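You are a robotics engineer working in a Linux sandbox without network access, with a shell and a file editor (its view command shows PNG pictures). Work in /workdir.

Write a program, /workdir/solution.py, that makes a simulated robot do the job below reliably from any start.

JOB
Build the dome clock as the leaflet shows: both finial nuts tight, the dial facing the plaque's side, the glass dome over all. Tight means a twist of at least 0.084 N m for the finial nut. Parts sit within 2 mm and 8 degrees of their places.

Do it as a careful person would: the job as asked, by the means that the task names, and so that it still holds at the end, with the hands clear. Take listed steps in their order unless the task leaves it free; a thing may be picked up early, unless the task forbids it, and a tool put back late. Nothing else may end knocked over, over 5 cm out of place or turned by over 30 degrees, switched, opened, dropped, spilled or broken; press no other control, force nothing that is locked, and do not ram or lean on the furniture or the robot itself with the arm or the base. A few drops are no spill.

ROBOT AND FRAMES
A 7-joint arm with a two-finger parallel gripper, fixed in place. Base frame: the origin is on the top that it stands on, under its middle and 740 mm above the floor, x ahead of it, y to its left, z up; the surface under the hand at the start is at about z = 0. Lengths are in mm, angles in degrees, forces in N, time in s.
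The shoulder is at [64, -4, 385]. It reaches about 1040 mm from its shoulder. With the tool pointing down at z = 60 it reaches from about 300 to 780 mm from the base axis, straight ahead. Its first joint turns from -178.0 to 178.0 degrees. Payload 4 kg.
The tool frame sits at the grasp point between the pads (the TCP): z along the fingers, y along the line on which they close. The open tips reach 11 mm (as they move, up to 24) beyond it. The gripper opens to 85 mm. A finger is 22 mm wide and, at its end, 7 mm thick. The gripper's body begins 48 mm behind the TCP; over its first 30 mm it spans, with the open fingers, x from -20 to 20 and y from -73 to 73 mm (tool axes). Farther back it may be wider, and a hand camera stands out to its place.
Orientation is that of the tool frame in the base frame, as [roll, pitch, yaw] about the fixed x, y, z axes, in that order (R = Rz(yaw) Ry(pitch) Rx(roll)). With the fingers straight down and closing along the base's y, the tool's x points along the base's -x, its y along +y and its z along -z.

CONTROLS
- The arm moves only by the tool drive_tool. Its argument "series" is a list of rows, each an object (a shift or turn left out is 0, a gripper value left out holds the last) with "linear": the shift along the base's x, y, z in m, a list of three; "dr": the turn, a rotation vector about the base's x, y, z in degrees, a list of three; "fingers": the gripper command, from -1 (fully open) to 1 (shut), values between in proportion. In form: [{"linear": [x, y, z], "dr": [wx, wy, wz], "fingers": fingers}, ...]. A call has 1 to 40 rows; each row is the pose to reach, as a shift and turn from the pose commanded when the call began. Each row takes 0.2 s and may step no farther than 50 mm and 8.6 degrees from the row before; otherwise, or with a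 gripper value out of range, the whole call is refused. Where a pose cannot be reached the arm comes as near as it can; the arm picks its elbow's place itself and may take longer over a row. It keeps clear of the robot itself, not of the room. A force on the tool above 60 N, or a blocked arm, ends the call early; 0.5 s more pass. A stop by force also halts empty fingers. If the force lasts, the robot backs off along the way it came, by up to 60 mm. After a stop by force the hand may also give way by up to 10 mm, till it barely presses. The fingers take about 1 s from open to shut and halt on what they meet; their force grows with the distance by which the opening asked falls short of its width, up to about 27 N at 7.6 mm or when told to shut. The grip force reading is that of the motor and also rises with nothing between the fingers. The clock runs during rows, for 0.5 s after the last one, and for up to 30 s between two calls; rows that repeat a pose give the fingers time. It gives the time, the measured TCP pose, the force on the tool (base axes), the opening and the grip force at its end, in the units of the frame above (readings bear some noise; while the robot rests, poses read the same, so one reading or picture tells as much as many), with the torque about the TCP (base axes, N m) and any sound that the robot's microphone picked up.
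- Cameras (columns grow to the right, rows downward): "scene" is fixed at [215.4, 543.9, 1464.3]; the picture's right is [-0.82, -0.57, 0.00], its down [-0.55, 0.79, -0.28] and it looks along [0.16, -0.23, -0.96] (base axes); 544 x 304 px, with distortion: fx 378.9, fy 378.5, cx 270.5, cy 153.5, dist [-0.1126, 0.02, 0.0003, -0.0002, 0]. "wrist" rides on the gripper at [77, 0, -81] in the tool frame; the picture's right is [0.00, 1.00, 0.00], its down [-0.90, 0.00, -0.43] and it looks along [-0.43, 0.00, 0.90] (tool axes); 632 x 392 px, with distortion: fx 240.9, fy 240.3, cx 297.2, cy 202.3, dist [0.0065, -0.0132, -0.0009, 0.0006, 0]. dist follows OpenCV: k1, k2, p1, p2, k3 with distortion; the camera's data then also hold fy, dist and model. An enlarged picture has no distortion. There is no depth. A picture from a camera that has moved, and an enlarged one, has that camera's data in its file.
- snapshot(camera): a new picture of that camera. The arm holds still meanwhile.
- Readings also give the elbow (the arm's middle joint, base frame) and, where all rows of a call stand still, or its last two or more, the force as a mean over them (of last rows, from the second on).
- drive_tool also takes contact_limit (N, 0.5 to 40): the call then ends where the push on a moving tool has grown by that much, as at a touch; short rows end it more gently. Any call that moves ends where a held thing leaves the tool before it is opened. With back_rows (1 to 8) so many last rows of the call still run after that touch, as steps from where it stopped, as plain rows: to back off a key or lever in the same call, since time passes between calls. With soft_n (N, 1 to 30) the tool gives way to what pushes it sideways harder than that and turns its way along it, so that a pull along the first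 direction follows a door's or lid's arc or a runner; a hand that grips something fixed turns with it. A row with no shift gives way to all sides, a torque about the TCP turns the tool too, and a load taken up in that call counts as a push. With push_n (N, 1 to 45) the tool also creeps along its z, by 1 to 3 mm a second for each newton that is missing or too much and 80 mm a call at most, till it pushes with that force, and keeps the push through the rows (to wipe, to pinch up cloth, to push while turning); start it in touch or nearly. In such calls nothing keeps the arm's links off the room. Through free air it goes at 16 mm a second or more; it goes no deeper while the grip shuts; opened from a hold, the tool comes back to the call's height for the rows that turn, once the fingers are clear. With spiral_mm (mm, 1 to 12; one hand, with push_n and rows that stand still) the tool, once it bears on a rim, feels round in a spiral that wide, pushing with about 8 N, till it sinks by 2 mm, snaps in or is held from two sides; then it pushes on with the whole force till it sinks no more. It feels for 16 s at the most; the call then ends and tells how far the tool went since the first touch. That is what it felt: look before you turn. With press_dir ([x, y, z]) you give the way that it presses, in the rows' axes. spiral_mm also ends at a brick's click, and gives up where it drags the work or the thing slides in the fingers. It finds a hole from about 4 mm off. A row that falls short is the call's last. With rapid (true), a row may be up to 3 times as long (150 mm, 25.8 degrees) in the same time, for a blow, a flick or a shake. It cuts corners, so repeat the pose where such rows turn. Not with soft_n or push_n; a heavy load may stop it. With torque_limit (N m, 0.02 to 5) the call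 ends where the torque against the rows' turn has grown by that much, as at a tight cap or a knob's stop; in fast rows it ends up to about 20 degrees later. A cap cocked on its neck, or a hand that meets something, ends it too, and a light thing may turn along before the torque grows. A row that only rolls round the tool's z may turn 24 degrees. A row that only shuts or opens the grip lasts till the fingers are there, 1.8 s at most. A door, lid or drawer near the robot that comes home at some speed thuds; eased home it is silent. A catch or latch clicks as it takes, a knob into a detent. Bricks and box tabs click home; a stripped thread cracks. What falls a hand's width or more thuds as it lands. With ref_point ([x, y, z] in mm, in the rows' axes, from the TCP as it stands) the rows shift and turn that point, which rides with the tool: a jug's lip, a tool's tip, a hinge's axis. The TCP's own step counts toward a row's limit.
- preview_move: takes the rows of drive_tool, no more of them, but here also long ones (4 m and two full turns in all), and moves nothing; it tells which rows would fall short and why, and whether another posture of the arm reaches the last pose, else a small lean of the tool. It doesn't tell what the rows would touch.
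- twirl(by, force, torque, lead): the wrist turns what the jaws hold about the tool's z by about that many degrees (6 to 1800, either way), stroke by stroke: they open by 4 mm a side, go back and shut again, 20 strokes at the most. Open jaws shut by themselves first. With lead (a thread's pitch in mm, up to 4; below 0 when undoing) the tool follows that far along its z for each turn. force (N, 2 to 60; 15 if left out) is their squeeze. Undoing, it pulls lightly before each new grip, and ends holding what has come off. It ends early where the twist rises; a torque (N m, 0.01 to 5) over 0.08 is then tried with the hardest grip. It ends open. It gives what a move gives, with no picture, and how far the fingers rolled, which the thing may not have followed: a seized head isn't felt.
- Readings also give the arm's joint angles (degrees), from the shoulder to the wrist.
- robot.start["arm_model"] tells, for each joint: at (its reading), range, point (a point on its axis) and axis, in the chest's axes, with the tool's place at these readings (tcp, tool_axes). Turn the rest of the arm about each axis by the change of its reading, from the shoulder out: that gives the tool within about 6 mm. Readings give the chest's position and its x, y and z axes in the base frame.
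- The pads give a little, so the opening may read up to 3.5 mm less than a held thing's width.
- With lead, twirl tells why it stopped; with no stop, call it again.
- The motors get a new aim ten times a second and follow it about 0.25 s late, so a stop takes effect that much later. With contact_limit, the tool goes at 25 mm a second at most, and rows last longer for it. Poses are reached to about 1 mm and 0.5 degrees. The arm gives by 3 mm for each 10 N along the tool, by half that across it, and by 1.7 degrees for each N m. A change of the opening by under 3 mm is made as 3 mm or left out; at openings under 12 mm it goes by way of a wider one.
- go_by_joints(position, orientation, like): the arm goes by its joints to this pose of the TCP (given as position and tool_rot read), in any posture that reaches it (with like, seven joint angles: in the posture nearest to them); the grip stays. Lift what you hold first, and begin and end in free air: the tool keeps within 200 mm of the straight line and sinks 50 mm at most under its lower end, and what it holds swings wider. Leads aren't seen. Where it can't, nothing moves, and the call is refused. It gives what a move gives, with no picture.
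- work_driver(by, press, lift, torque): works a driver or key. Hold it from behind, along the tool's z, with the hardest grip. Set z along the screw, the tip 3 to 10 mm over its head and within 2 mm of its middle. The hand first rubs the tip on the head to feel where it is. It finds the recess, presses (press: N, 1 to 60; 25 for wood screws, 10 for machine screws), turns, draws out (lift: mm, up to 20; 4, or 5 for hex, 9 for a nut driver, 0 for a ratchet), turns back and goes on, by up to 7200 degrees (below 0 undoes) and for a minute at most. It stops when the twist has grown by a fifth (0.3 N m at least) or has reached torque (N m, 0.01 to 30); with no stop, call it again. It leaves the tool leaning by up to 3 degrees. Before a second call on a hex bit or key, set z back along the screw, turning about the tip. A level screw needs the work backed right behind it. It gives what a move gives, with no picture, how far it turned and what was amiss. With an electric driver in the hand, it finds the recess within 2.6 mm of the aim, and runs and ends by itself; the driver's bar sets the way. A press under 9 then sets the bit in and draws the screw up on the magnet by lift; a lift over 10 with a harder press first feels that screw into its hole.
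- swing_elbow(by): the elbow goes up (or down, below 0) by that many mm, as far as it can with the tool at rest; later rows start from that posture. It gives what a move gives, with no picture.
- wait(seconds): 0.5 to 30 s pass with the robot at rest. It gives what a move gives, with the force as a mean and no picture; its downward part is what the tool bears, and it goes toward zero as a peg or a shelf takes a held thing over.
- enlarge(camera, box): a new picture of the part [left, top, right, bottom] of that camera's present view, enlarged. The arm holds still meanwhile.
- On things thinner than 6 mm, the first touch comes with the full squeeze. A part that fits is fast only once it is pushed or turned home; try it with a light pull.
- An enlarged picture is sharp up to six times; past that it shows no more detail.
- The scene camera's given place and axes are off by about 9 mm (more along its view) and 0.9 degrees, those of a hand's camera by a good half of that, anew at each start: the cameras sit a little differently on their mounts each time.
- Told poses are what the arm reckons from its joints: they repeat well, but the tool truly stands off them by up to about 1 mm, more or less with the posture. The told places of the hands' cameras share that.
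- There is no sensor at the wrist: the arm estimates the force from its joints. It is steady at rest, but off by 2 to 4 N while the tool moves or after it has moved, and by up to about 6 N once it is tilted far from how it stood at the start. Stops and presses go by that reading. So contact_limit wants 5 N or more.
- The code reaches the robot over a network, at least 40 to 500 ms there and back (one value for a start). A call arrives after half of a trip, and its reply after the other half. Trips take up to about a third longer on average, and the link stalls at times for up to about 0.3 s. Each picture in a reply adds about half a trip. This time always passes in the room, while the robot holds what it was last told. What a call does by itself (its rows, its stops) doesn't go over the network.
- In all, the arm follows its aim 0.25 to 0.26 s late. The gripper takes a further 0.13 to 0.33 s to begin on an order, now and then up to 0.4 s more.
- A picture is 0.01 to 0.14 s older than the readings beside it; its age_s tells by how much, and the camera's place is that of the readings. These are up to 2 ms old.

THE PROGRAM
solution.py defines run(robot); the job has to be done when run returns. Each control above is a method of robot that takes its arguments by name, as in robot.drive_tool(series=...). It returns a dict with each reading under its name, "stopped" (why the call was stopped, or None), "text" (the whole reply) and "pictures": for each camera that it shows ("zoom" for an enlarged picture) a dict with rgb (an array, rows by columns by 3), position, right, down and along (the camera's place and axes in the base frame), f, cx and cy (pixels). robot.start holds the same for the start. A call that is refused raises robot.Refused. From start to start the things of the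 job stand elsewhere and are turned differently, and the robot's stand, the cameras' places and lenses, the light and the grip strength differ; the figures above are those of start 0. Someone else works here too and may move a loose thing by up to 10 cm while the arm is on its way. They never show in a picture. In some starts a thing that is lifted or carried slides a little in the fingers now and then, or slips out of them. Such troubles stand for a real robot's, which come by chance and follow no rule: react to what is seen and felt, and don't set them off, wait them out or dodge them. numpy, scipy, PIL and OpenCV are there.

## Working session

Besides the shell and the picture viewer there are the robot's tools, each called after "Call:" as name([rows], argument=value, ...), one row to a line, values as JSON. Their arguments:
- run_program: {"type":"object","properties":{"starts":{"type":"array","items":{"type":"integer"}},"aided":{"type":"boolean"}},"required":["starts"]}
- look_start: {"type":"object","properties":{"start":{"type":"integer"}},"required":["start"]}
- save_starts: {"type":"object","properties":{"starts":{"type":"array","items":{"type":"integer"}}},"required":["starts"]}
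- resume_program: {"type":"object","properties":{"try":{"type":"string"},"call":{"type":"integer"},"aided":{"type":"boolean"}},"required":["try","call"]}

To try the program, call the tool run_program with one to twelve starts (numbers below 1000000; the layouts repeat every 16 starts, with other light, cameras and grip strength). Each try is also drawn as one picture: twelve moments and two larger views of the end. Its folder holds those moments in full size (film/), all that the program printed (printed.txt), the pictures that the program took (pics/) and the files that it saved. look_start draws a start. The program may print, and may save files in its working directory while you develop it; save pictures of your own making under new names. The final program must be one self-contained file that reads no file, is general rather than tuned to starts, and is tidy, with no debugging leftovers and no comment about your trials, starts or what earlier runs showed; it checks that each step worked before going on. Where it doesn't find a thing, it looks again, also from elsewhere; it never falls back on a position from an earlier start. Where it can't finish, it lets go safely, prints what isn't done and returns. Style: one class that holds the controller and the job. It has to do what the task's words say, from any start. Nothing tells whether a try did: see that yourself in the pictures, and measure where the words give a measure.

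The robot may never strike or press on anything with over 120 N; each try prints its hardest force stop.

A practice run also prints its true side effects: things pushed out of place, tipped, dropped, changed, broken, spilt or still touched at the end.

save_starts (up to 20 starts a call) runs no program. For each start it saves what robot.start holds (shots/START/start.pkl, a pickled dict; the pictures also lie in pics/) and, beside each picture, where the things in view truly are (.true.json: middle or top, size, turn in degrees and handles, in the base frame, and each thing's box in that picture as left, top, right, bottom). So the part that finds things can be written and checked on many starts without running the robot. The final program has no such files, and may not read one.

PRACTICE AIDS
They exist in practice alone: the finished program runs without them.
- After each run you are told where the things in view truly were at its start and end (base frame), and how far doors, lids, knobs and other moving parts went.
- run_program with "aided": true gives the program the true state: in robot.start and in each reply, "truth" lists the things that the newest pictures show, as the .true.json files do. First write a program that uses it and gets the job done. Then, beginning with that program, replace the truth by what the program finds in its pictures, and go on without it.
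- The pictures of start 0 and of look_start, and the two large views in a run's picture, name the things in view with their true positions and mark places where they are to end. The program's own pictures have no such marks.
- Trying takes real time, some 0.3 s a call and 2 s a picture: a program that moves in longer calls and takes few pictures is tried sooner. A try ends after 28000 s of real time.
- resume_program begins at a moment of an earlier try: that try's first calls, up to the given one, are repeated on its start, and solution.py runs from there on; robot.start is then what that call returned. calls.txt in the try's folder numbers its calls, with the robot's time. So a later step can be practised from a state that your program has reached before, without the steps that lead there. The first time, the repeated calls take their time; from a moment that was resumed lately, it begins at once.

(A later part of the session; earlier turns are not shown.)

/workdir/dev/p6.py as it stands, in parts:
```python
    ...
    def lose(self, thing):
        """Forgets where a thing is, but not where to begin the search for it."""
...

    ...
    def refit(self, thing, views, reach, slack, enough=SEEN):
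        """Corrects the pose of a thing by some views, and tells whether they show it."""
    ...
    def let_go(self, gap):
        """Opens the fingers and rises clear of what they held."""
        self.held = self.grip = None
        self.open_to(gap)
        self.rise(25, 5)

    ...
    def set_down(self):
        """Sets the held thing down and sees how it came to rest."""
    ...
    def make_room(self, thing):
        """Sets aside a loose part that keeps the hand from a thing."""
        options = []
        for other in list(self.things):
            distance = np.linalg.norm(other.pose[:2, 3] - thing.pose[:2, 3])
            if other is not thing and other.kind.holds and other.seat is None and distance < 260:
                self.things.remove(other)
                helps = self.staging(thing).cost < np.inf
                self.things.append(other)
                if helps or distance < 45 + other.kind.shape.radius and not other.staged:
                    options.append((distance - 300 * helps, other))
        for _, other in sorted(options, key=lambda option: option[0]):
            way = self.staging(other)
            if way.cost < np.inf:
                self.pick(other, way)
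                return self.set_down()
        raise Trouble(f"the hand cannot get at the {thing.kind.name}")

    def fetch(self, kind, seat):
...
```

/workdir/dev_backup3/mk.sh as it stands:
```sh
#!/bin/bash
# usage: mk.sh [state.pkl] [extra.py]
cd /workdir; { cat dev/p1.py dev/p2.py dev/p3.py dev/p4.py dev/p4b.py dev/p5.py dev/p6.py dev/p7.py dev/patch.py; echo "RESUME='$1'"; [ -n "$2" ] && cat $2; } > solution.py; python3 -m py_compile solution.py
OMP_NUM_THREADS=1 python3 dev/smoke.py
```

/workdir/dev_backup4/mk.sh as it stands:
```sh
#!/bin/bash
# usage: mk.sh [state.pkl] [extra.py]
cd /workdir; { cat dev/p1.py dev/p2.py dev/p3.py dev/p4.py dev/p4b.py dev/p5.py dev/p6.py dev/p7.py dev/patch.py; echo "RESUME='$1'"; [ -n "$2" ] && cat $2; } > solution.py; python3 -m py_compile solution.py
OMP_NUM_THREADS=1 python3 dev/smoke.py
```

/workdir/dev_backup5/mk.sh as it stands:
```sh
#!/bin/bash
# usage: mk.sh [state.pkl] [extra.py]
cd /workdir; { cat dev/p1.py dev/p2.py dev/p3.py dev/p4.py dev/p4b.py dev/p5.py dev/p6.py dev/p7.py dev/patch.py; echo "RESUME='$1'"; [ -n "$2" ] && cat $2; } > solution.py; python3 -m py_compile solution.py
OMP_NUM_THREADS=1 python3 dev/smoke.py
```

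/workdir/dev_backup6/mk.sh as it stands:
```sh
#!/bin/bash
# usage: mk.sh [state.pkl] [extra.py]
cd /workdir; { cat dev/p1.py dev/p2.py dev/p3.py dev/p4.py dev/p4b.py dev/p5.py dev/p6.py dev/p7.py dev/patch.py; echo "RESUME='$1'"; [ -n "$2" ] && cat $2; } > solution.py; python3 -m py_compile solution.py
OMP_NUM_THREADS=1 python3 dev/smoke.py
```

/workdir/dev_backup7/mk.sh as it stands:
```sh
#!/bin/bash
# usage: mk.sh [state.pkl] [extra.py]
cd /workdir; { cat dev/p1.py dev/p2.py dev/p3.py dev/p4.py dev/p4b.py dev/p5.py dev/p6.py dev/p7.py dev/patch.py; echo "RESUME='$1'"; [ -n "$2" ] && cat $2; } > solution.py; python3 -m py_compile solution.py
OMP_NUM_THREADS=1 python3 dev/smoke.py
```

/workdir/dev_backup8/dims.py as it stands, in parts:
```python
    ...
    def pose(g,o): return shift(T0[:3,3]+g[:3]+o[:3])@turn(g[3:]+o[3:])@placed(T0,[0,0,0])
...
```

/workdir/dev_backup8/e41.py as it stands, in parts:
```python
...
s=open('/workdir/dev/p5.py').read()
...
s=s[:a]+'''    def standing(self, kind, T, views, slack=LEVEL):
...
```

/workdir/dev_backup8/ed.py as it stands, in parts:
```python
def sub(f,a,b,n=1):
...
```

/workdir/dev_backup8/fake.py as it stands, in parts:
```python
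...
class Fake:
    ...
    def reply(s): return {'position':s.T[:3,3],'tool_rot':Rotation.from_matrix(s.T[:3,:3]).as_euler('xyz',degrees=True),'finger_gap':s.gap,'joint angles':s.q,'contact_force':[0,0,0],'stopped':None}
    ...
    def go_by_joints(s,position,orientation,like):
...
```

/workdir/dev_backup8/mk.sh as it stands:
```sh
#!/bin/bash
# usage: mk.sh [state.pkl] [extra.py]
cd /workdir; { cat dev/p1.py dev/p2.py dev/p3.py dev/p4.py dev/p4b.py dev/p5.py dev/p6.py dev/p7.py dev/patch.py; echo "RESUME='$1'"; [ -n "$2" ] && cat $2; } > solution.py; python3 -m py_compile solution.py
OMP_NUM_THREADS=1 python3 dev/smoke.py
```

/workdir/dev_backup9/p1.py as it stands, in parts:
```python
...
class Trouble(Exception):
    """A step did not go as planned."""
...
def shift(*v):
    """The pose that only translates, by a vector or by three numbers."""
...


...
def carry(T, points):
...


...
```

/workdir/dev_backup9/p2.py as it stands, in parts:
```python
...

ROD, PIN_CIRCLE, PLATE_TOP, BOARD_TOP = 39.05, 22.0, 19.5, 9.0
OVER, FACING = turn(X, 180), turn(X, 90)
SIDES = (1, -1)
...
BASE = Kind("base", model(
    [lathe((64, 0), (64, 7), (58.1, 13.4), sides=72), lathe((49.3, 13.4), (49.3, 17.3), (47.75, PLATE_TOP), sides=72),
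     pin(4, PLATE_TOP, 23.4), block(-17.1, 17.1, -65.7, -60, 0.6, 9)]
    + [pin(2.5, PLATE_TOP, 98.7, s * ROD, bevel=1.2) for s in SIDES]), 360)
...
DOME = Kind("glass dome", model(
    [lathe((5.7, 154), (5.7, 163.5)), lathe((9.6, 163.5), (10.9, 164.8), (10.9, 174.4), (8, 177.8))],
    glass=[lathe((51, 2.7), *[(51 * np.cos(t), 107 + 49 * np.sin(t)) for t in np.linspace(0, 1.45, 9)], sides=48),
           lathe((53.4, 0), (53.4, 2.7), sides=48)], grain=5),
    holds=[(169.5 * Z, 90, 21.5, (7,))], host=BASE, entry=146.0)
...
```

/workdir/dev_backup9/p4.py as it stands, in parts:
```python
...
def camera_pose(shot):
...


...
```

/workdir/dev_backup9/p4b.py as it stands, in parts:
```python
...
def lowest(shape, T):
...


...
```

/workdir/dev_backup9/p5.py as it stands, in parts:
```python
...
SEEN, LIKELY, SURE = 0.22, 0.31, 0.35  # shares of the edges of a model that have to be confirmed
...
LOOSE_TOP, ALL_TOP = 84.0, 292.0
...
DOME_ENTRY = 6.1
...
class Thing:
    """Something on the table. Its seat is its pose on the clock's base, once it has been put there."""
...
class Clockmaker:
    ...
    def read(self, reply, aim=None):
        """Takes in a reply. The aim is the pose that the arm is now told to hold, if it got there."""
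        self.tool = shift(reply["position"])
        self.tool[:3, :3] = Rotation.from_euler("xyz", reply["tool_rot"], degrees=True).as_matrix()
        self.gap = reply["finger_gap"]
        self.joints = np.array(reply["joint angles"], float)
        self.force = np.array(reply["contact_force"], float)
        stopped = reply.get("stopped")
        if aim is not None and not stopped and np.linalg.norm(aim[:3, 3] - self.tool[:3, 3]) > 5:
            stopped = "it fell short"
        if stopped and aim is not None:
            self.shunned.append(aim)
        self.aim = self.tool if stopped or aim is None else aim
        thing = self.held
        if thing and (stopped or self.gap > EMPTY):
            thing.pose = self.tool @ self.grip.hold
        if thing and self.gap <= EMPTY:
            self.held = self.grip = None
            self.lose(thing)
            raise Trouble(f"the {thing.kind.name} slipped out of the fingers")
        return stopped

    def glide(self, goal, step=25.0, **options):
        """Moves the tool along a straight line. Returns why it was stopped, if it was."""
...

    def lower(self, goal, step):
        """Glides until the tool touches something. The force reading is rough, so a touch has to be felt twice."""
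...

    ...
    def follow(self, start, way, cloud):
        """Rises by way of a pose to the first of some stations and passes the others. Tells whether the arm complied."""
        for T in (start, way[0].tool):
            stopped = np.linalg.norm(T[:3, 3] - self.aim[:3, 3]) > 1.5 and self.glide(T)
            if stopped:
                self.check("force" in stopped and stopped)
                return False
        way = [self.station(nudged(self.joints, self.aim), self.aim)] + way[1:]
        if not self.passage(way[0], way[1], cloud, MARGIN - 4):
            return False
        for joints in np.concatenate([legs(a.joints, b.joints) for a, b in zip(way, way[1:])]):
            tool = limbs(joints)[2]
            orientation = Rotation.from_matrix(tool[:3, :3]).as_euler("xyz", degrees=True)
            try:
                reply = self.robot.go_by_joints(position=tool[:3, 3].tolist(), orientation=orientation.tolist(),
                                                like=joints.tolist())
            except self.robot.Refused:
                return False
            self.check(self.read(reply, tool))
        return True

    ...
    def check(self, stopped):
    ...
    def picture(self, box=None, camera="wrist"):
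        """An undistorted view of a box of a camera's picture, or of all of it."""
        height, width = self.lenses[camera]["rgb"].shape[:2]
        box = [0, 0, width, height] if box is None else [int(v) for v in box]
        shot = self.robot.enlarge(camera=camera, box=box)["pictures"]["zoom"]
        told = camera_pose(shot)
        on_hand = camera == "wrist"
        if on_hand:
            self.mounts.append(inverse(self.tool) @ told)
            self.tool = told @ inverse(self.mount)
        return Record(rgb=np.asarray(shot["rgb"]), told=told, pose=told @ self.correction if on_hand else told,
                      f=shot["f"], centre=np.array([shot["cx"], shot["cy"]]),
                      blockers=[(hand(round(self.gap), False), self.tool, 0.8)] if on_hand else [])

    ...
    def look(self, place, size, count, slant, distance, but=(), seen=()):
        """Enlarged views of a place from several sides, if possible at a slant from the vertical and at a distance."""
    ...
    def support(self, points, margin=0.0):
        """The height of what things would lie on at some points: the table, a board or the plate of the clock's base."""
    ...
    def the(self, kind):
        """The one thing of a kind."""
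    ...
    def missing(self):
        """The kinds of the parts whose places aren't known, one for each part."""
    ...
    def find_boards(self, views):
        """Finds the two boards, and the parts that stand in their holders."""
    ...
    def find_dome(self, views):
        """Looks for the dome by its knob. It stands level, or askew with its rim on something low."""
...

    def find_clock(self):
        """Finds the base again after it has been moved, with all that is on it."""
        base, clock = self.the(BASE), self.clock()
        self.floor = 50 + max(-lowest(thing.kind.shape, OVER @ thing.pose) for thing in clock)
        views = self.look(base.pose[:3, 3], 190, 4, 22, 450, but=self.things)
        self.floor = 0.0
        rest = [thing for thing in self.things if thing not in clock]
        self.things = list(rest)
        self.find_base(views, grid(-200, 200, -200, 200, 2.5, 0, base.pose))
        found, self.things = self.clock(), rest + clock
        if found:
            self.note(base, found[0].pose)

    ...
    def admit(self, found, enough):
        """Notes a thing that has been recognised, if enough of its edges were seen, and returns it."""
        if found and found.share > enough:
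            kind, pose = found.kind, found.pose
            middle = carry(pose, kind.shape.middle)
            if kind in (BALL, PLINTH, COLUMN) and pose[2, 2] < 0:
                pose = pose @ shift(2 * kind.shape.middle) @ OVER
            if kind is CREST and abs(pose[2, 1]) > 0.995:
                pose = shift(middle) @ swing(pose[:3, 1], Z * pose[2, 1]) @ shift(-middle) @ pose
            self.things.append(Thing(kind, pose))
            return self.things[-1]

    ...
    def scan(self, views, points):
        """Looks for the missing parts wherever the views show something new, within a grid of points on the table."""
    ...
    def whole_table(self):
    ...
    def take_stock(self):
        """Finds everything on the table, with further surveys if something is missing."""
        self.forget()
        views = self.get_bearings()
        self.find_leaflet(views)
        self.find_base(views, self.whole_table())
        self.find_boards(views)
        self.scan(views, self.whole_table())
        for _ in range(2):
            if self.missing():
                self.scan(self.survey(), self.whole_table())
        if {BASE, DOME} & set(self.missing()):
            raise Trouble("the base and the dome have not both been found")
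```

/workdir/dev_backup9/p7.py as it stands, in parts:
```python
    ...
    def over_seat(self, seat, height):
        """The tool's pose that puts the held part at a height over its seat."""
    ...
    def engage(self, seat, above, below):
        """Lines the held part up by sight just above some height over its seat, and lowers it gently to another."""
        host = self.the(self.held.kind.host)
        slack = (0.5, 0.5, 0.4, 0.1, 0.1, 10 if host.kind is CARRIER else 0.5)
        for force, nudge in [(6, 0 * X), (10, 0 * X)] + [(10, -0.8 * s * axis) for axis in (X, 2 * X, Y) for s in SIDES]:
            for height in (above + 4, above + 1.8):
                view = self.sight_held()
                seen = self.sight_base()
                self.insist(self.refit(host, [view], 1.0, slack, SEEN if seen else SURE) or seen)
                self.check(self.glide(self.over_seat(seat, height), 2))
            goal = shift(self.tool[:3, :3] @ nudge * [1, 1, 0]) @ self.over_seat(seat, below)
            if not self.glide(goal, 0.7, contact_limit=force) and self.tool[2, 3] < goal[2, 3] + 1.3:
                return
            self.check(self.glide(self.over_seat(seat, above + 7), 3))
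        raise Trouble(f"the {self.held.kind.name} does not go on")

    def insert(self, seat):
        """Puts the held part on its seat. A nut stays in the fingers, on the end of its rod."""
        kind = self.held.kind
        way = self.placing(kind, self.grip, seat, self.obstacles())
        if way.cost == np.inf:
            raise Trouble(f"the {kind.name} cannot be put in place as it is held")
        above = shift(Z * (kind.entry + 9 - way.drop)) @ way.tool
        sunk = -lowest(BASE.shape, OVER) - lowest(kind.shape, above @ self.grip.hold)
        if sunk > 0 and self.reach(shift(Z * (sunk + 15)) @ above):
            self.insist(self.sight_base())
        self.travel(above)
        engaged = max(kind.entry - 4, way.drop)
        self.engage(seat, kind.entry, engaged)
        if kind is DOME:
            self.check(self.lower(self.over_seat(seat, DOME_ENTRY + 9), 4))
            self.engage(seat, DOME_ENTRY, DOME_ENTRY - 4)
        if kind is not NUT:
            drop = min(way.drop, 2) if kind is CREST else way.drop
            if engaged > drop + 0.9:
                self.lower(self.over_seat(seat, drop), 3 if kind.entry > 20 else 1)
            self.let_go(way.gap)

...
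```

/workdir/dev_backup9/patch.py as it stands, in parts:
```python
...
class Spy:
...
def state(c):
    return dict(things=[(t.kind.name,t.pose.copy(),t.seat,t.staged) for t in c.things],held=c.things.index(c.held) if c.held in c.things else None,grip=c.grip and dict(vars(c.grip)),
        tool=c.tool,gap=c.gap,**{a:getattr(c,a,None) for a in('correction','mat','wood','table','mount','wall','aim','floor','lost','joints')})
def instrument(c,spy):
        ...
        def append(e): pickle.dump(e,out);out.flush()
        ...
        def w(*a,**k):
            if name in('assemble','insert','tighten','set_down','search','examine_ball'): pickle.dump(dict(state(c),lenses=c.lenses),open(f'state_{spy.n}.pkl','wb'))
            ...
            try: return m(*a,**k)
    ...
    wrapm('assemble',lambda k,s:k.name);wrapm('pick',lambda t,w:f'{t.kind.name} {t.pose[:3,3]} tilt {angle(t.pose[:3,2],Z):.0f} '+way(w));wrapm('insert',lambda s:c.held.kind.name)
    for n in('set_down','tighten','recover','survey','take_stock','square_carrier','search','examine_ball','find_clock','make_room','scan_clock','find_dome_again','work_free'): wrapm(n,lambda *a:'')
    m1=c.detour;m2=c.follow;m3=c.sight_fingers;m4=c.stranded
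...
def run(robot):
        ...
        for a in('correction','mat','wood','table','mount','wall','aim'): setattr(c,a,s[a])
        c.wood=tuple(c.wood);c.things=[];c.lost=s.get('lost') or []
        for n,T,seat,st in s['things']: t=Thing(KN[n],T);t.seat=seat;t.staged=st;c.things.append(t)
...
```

```bash
cd /workdir; dev/lg 035_start206 1860 1877 . 130; cat > dev/e51.py <<'P'
from ed import sub
# heights
sub('p5','''        self.held = self.grip = None
        self.read(robot.start)''','''        self.held = self.grip = None
        self.datum = np.zeros(3)  # where the arm reckons the origin on the table's top to be
        self.read(robot.start)''')
sub('p5','self.tool = shift(reply["position"])','self.tool = shift(reply["position"] - self.datum)')
sub('p5','''go_by_joints(position=tool[:3, 3].tolist(), orientation=orientation.tolist(),
                                                like=joints.tolist())''','''go_by_joints(position=(tool[:3, 3] + self.datum).tolist(),
                                                orientation=orientation.tolist(), like=joints.tolist())''')
sub('p5','told = camera_pose(shot)','told = shift(-self.datum) @ camera_pose(shot)')
sub('p5','''    def find_clock(self):''','''    def find_level(self):
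        """Measures heights from the clock's base, since the arm reckons them a little differently at each start."""
        base = self.the(BASE)
        self.floor = LOOSE_TOP
        views = self.look(carry(base.pose, 30 * Z), 75, 3, 35, 250, but=[base])
        self.floor = 0.0
        if len(views) > 1 and self.refit(base, views, 2.5, (2, 2, 3, 0.15, 0.15, 2), SURE):
            error = Z * np.clip(base.pose[2, 3] - MAT_TOP, -3, 3)
            self.datum = self.datum + error
            self.tool, self.aim, base.pose = (shift(-error) @ T for T in (self.tool, self.aim, base.pose))

    def find_clock(self):''')
sub('p5','''        self.find_boards(views)
        self.scan(views, self.whole_table())
''','''        self.find_boards(views)
        self.find_dome(views)
        if not {BASE, DOME} & set(self.missing()):
            self.find_level()
        self.scan(views, self.whole_table())
''')
sub('p2','ROD, PIN_CIRCLE, PLATE_TOP, BOARD_TOP = 39.05, 22.0, 19.5, 9.0','ROD, PIN_CIRCLE, PLATE_TOP, BOARD_TOP, MAT_TOP = 39.05, 22.0, 19.5, 9.0, 0.45')
sub('p5','''            self.things.append(Thing(kind, pose))
            return self.things[-1]''','''            sunk = self.support(middle, -kind.shape.radius) - lowest(kind.shape, pose)
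            self.things.append(Thing(kind, shift(Z * np.clip(sunk - 0.2, 0, 2)) @ pose))
            return self.things[-1]''')
sub('p6','''                return self.set_down()
        raise Trouble(''','''                return self.set_down()
        self.lose(thing)
        raise Trouble(''')
sub('p7','''lowers it gently to another."""''','''lowers it gently to another.

        If it doesn't go on there, places a little aside are tried. Returns the shift that has worked.
        """''')
sub('p7','''[(10, -0.8 * s * axis) for axis in (X, 2 * X, Y) for s in SIDES]:
''','''[(10, -1.3 * s * axis) for axis in (X, Y, 2 * X) for s in SIDES]:
            aside = shift(self.tool[:3, :3] @ nudge * [1, 1, 0])
''')
sub('p7','self.check(self.glide(self.over_seat(seat, height), 2))','self.check(self.glide(aside @ self.over_seat(seat, height), 2))')
sub('p7','goal = shift(self.tool[:3, :3] @ nudge * [1, 1, 0]) @ self.over_seat(seat, below)','goal = aside @ self.over_seat(seat, below)')
sub('p7','''goal[2, 3] + 1.3:
                return
''','''goal[2, 3] + 1.3:
                return aside
''')
sub('p7','''        self.engage(seat, kind.entry, engaged)
        if kind is DOME:
            self.check(self.lower(self.over_seat(seat, DOME_ENTRY + 9), 4))
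            self.engage(seat, DOME_ENTRY, DOME_ENTRY - 4)''','''        aside = self.engage(seat, kind.entry, engaged)
        if kind is DOME:
            self.check(self.lower(aside @ self.over_seat(seat, DOME_ENTRY + 9), 4))
            aside = self.engage(seat, DOME_ENTRY, DOME_ENTRY - 4)''')
sub('p7','self.lower(self.over_seat(seat, drop), 3 if','self.lower(aside @ self.over_seat(seat, drop), 3 if')
sub('patch',"'floor','lost','joints')","'floor','lost','joints','datum')")
sub('patch',"c.wood=tuple(c.wood);c.things=[]","c.datum=s.get('datum',np.zeros(3));c.tool=shift(-c.datum)@c.tool;c.wood=tuple(c.wood);c.things=[]")
sub('patch',"'find_dome_again',","'find_dome_again','find_level',")
P
cd dev; python3 e51.py; cd ..; cat dev/smoke.py; grep -n "def shift" -A6 dev/p1.py; grep -n "def grid" -A8 dev/p4.py
```

```text
[1860] . drive 3 [567 96 195] [179 0 -164] F [1 1 -1] g 4 q [29 43 32 91 -27 54 -152]
[1860] == set_down cpu 260
[1861] . drive 4 [567 96 220] [179 0 -164] F [0 1 0] g 4 q [30 41 33 89 -26 57 -153]
[1862] . go_by 0 [529 156 177] [165 2 -98] F [1 0 -0] g 4 q [24 48 19 81 -22 68 -96]
[1863] . go_by 0 [488 204 157] [171 28 -36] F [0 -0 0] g 4 q [18 56 6 73 -20 78 -39]
[1864] . go_by 0 [456 239 161] [-144 26 39] F [1 -0 -0] g 4 q [12 63 -8 65 -17 88 18]
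[1865] . go_by 0 [440 256 183] [-126 -19 85] F [0 -1 -0] g 4 q [8 71 -20 56 -15 100 77]
[1866] . go_by 0 [440 252 217] [180 -68 160] F [-1 -0 -0] g 4 q [2 78 -34 48 -11 111 134]
[1867] . drive 10 [440 251 41] [-179 -68 159] F [-1 -2 -0] g 4 q [6 98 -31 32 -6 109 142]
[1868] . drive 10 L7} [440 251 28] [-179 -68 160] F [-1 -3 4] g 4 q [7 100 -31 29 -6 110 142]
[1869] . drive 1 [440 251 26] [-179 -68 160] F [0 -3 -0] g 16 q [7 100 -31 29 -6 110 142]
[1870] . drive 7 [440 252 51] [-179 -68 160] F [-0 -3 -1] g 16 q [6 97 -31 33 -6 109 141]
[1871] . drive 4 [440 252 81] [179 -68 160] F [0 -1 0] g 16 q [4 92 -32 38 -6 108 140]
[1872] . drive 1 [440 252 81] [179 -68 160] F [0 -0 0] g 84 q [4 92 -32 38 -6 108 140]
[1873] . drive 6 [440 252 156] [179 -68 160] F [0 -1 -0] g 84 q [3 84 -34 45 -8 108 136]
[1874] . go_by 0 [383 291 120] [-174 -32 167] F [-0 -1 -0] g 84 q [20 60 -20 79 -2 70 136]
[1875] . go_by 0 [374 259 159] [180 -0 -179] F [1 0 -0] g 84 q [40 34 1 113 -1 33 142]
[1876] . drive 4 [374 260 108] [180 -0 -179] F [0 0 -0] g 84 q [39 41 0 114 0 25 141]
import ast,builtins,pickle,runpy,sys,types
src=open('/workdir/solution.py').read();G=runpy.run_path('/workdir/solution.py');tree=ast.parse(src)
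r=types.SimpleNamespace(start=pickle.load(open('/workdir/shots/0/start.pkl','rb')));c=G['Clockmaker'](r)
import symtable
def walk(t):
    for s in t.get_symbols():
        if t.get_name()!="top" and s.is_global() and s.is_referenced() and s.get_name() not in G and not hasattr(builtins,s.get_name()): print('undefined',s.get_name(),'in',t.get_name())
    for ch in t.get_children(): walk(ch)
walk(symtable.symtable(src,'s','exec'))
cls=[n for n in tree.body if isinstance(n,ast.ClassDef) and n.name=='Clockmaker'][0]
at=[n for n in ast.walk(cls) if isinstance(n,ast.Attribute) and isinstance(n.value,ast.Name) and n.value.id=='self']
st={n.attr for n in at if isinstance(n.ctx,ast.Store)}
for a in {n.attr for n in at}-st:
    if not hasattr(c,a): print('no attribute',a)
42:def shift(*v):
43-    """The pose that only translates, by a vector or by three numbers."""
44-    T = np.eye(4)
45-    T[:3, 3] = np.ravel(v)
46-    return T
47-
48-
14:def grid(x0, x1, y0, y1, step, z=0.0, at=np.eye(4)):
15-    """Points in rows and columns on a level plane."""
16-    x, y = np.meshgrid(np.arange(x0, x1, step), np.arange(y0, y1, step))
17-    return carry(at, np.stack([x, y, np.full(x.shape, z)], axis=-1))
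18-
19-
20-def shades(view):
21-    """The logarithms of a view's red, green and blue."""
22-    return np.log(cv2.GaussianBlur(view.rgb.astype(np.float32), (0, 0), 0.7) + 10)
```

```bash
cd /workdir; bash dev/mk.sh
```

```text
(no output)
```

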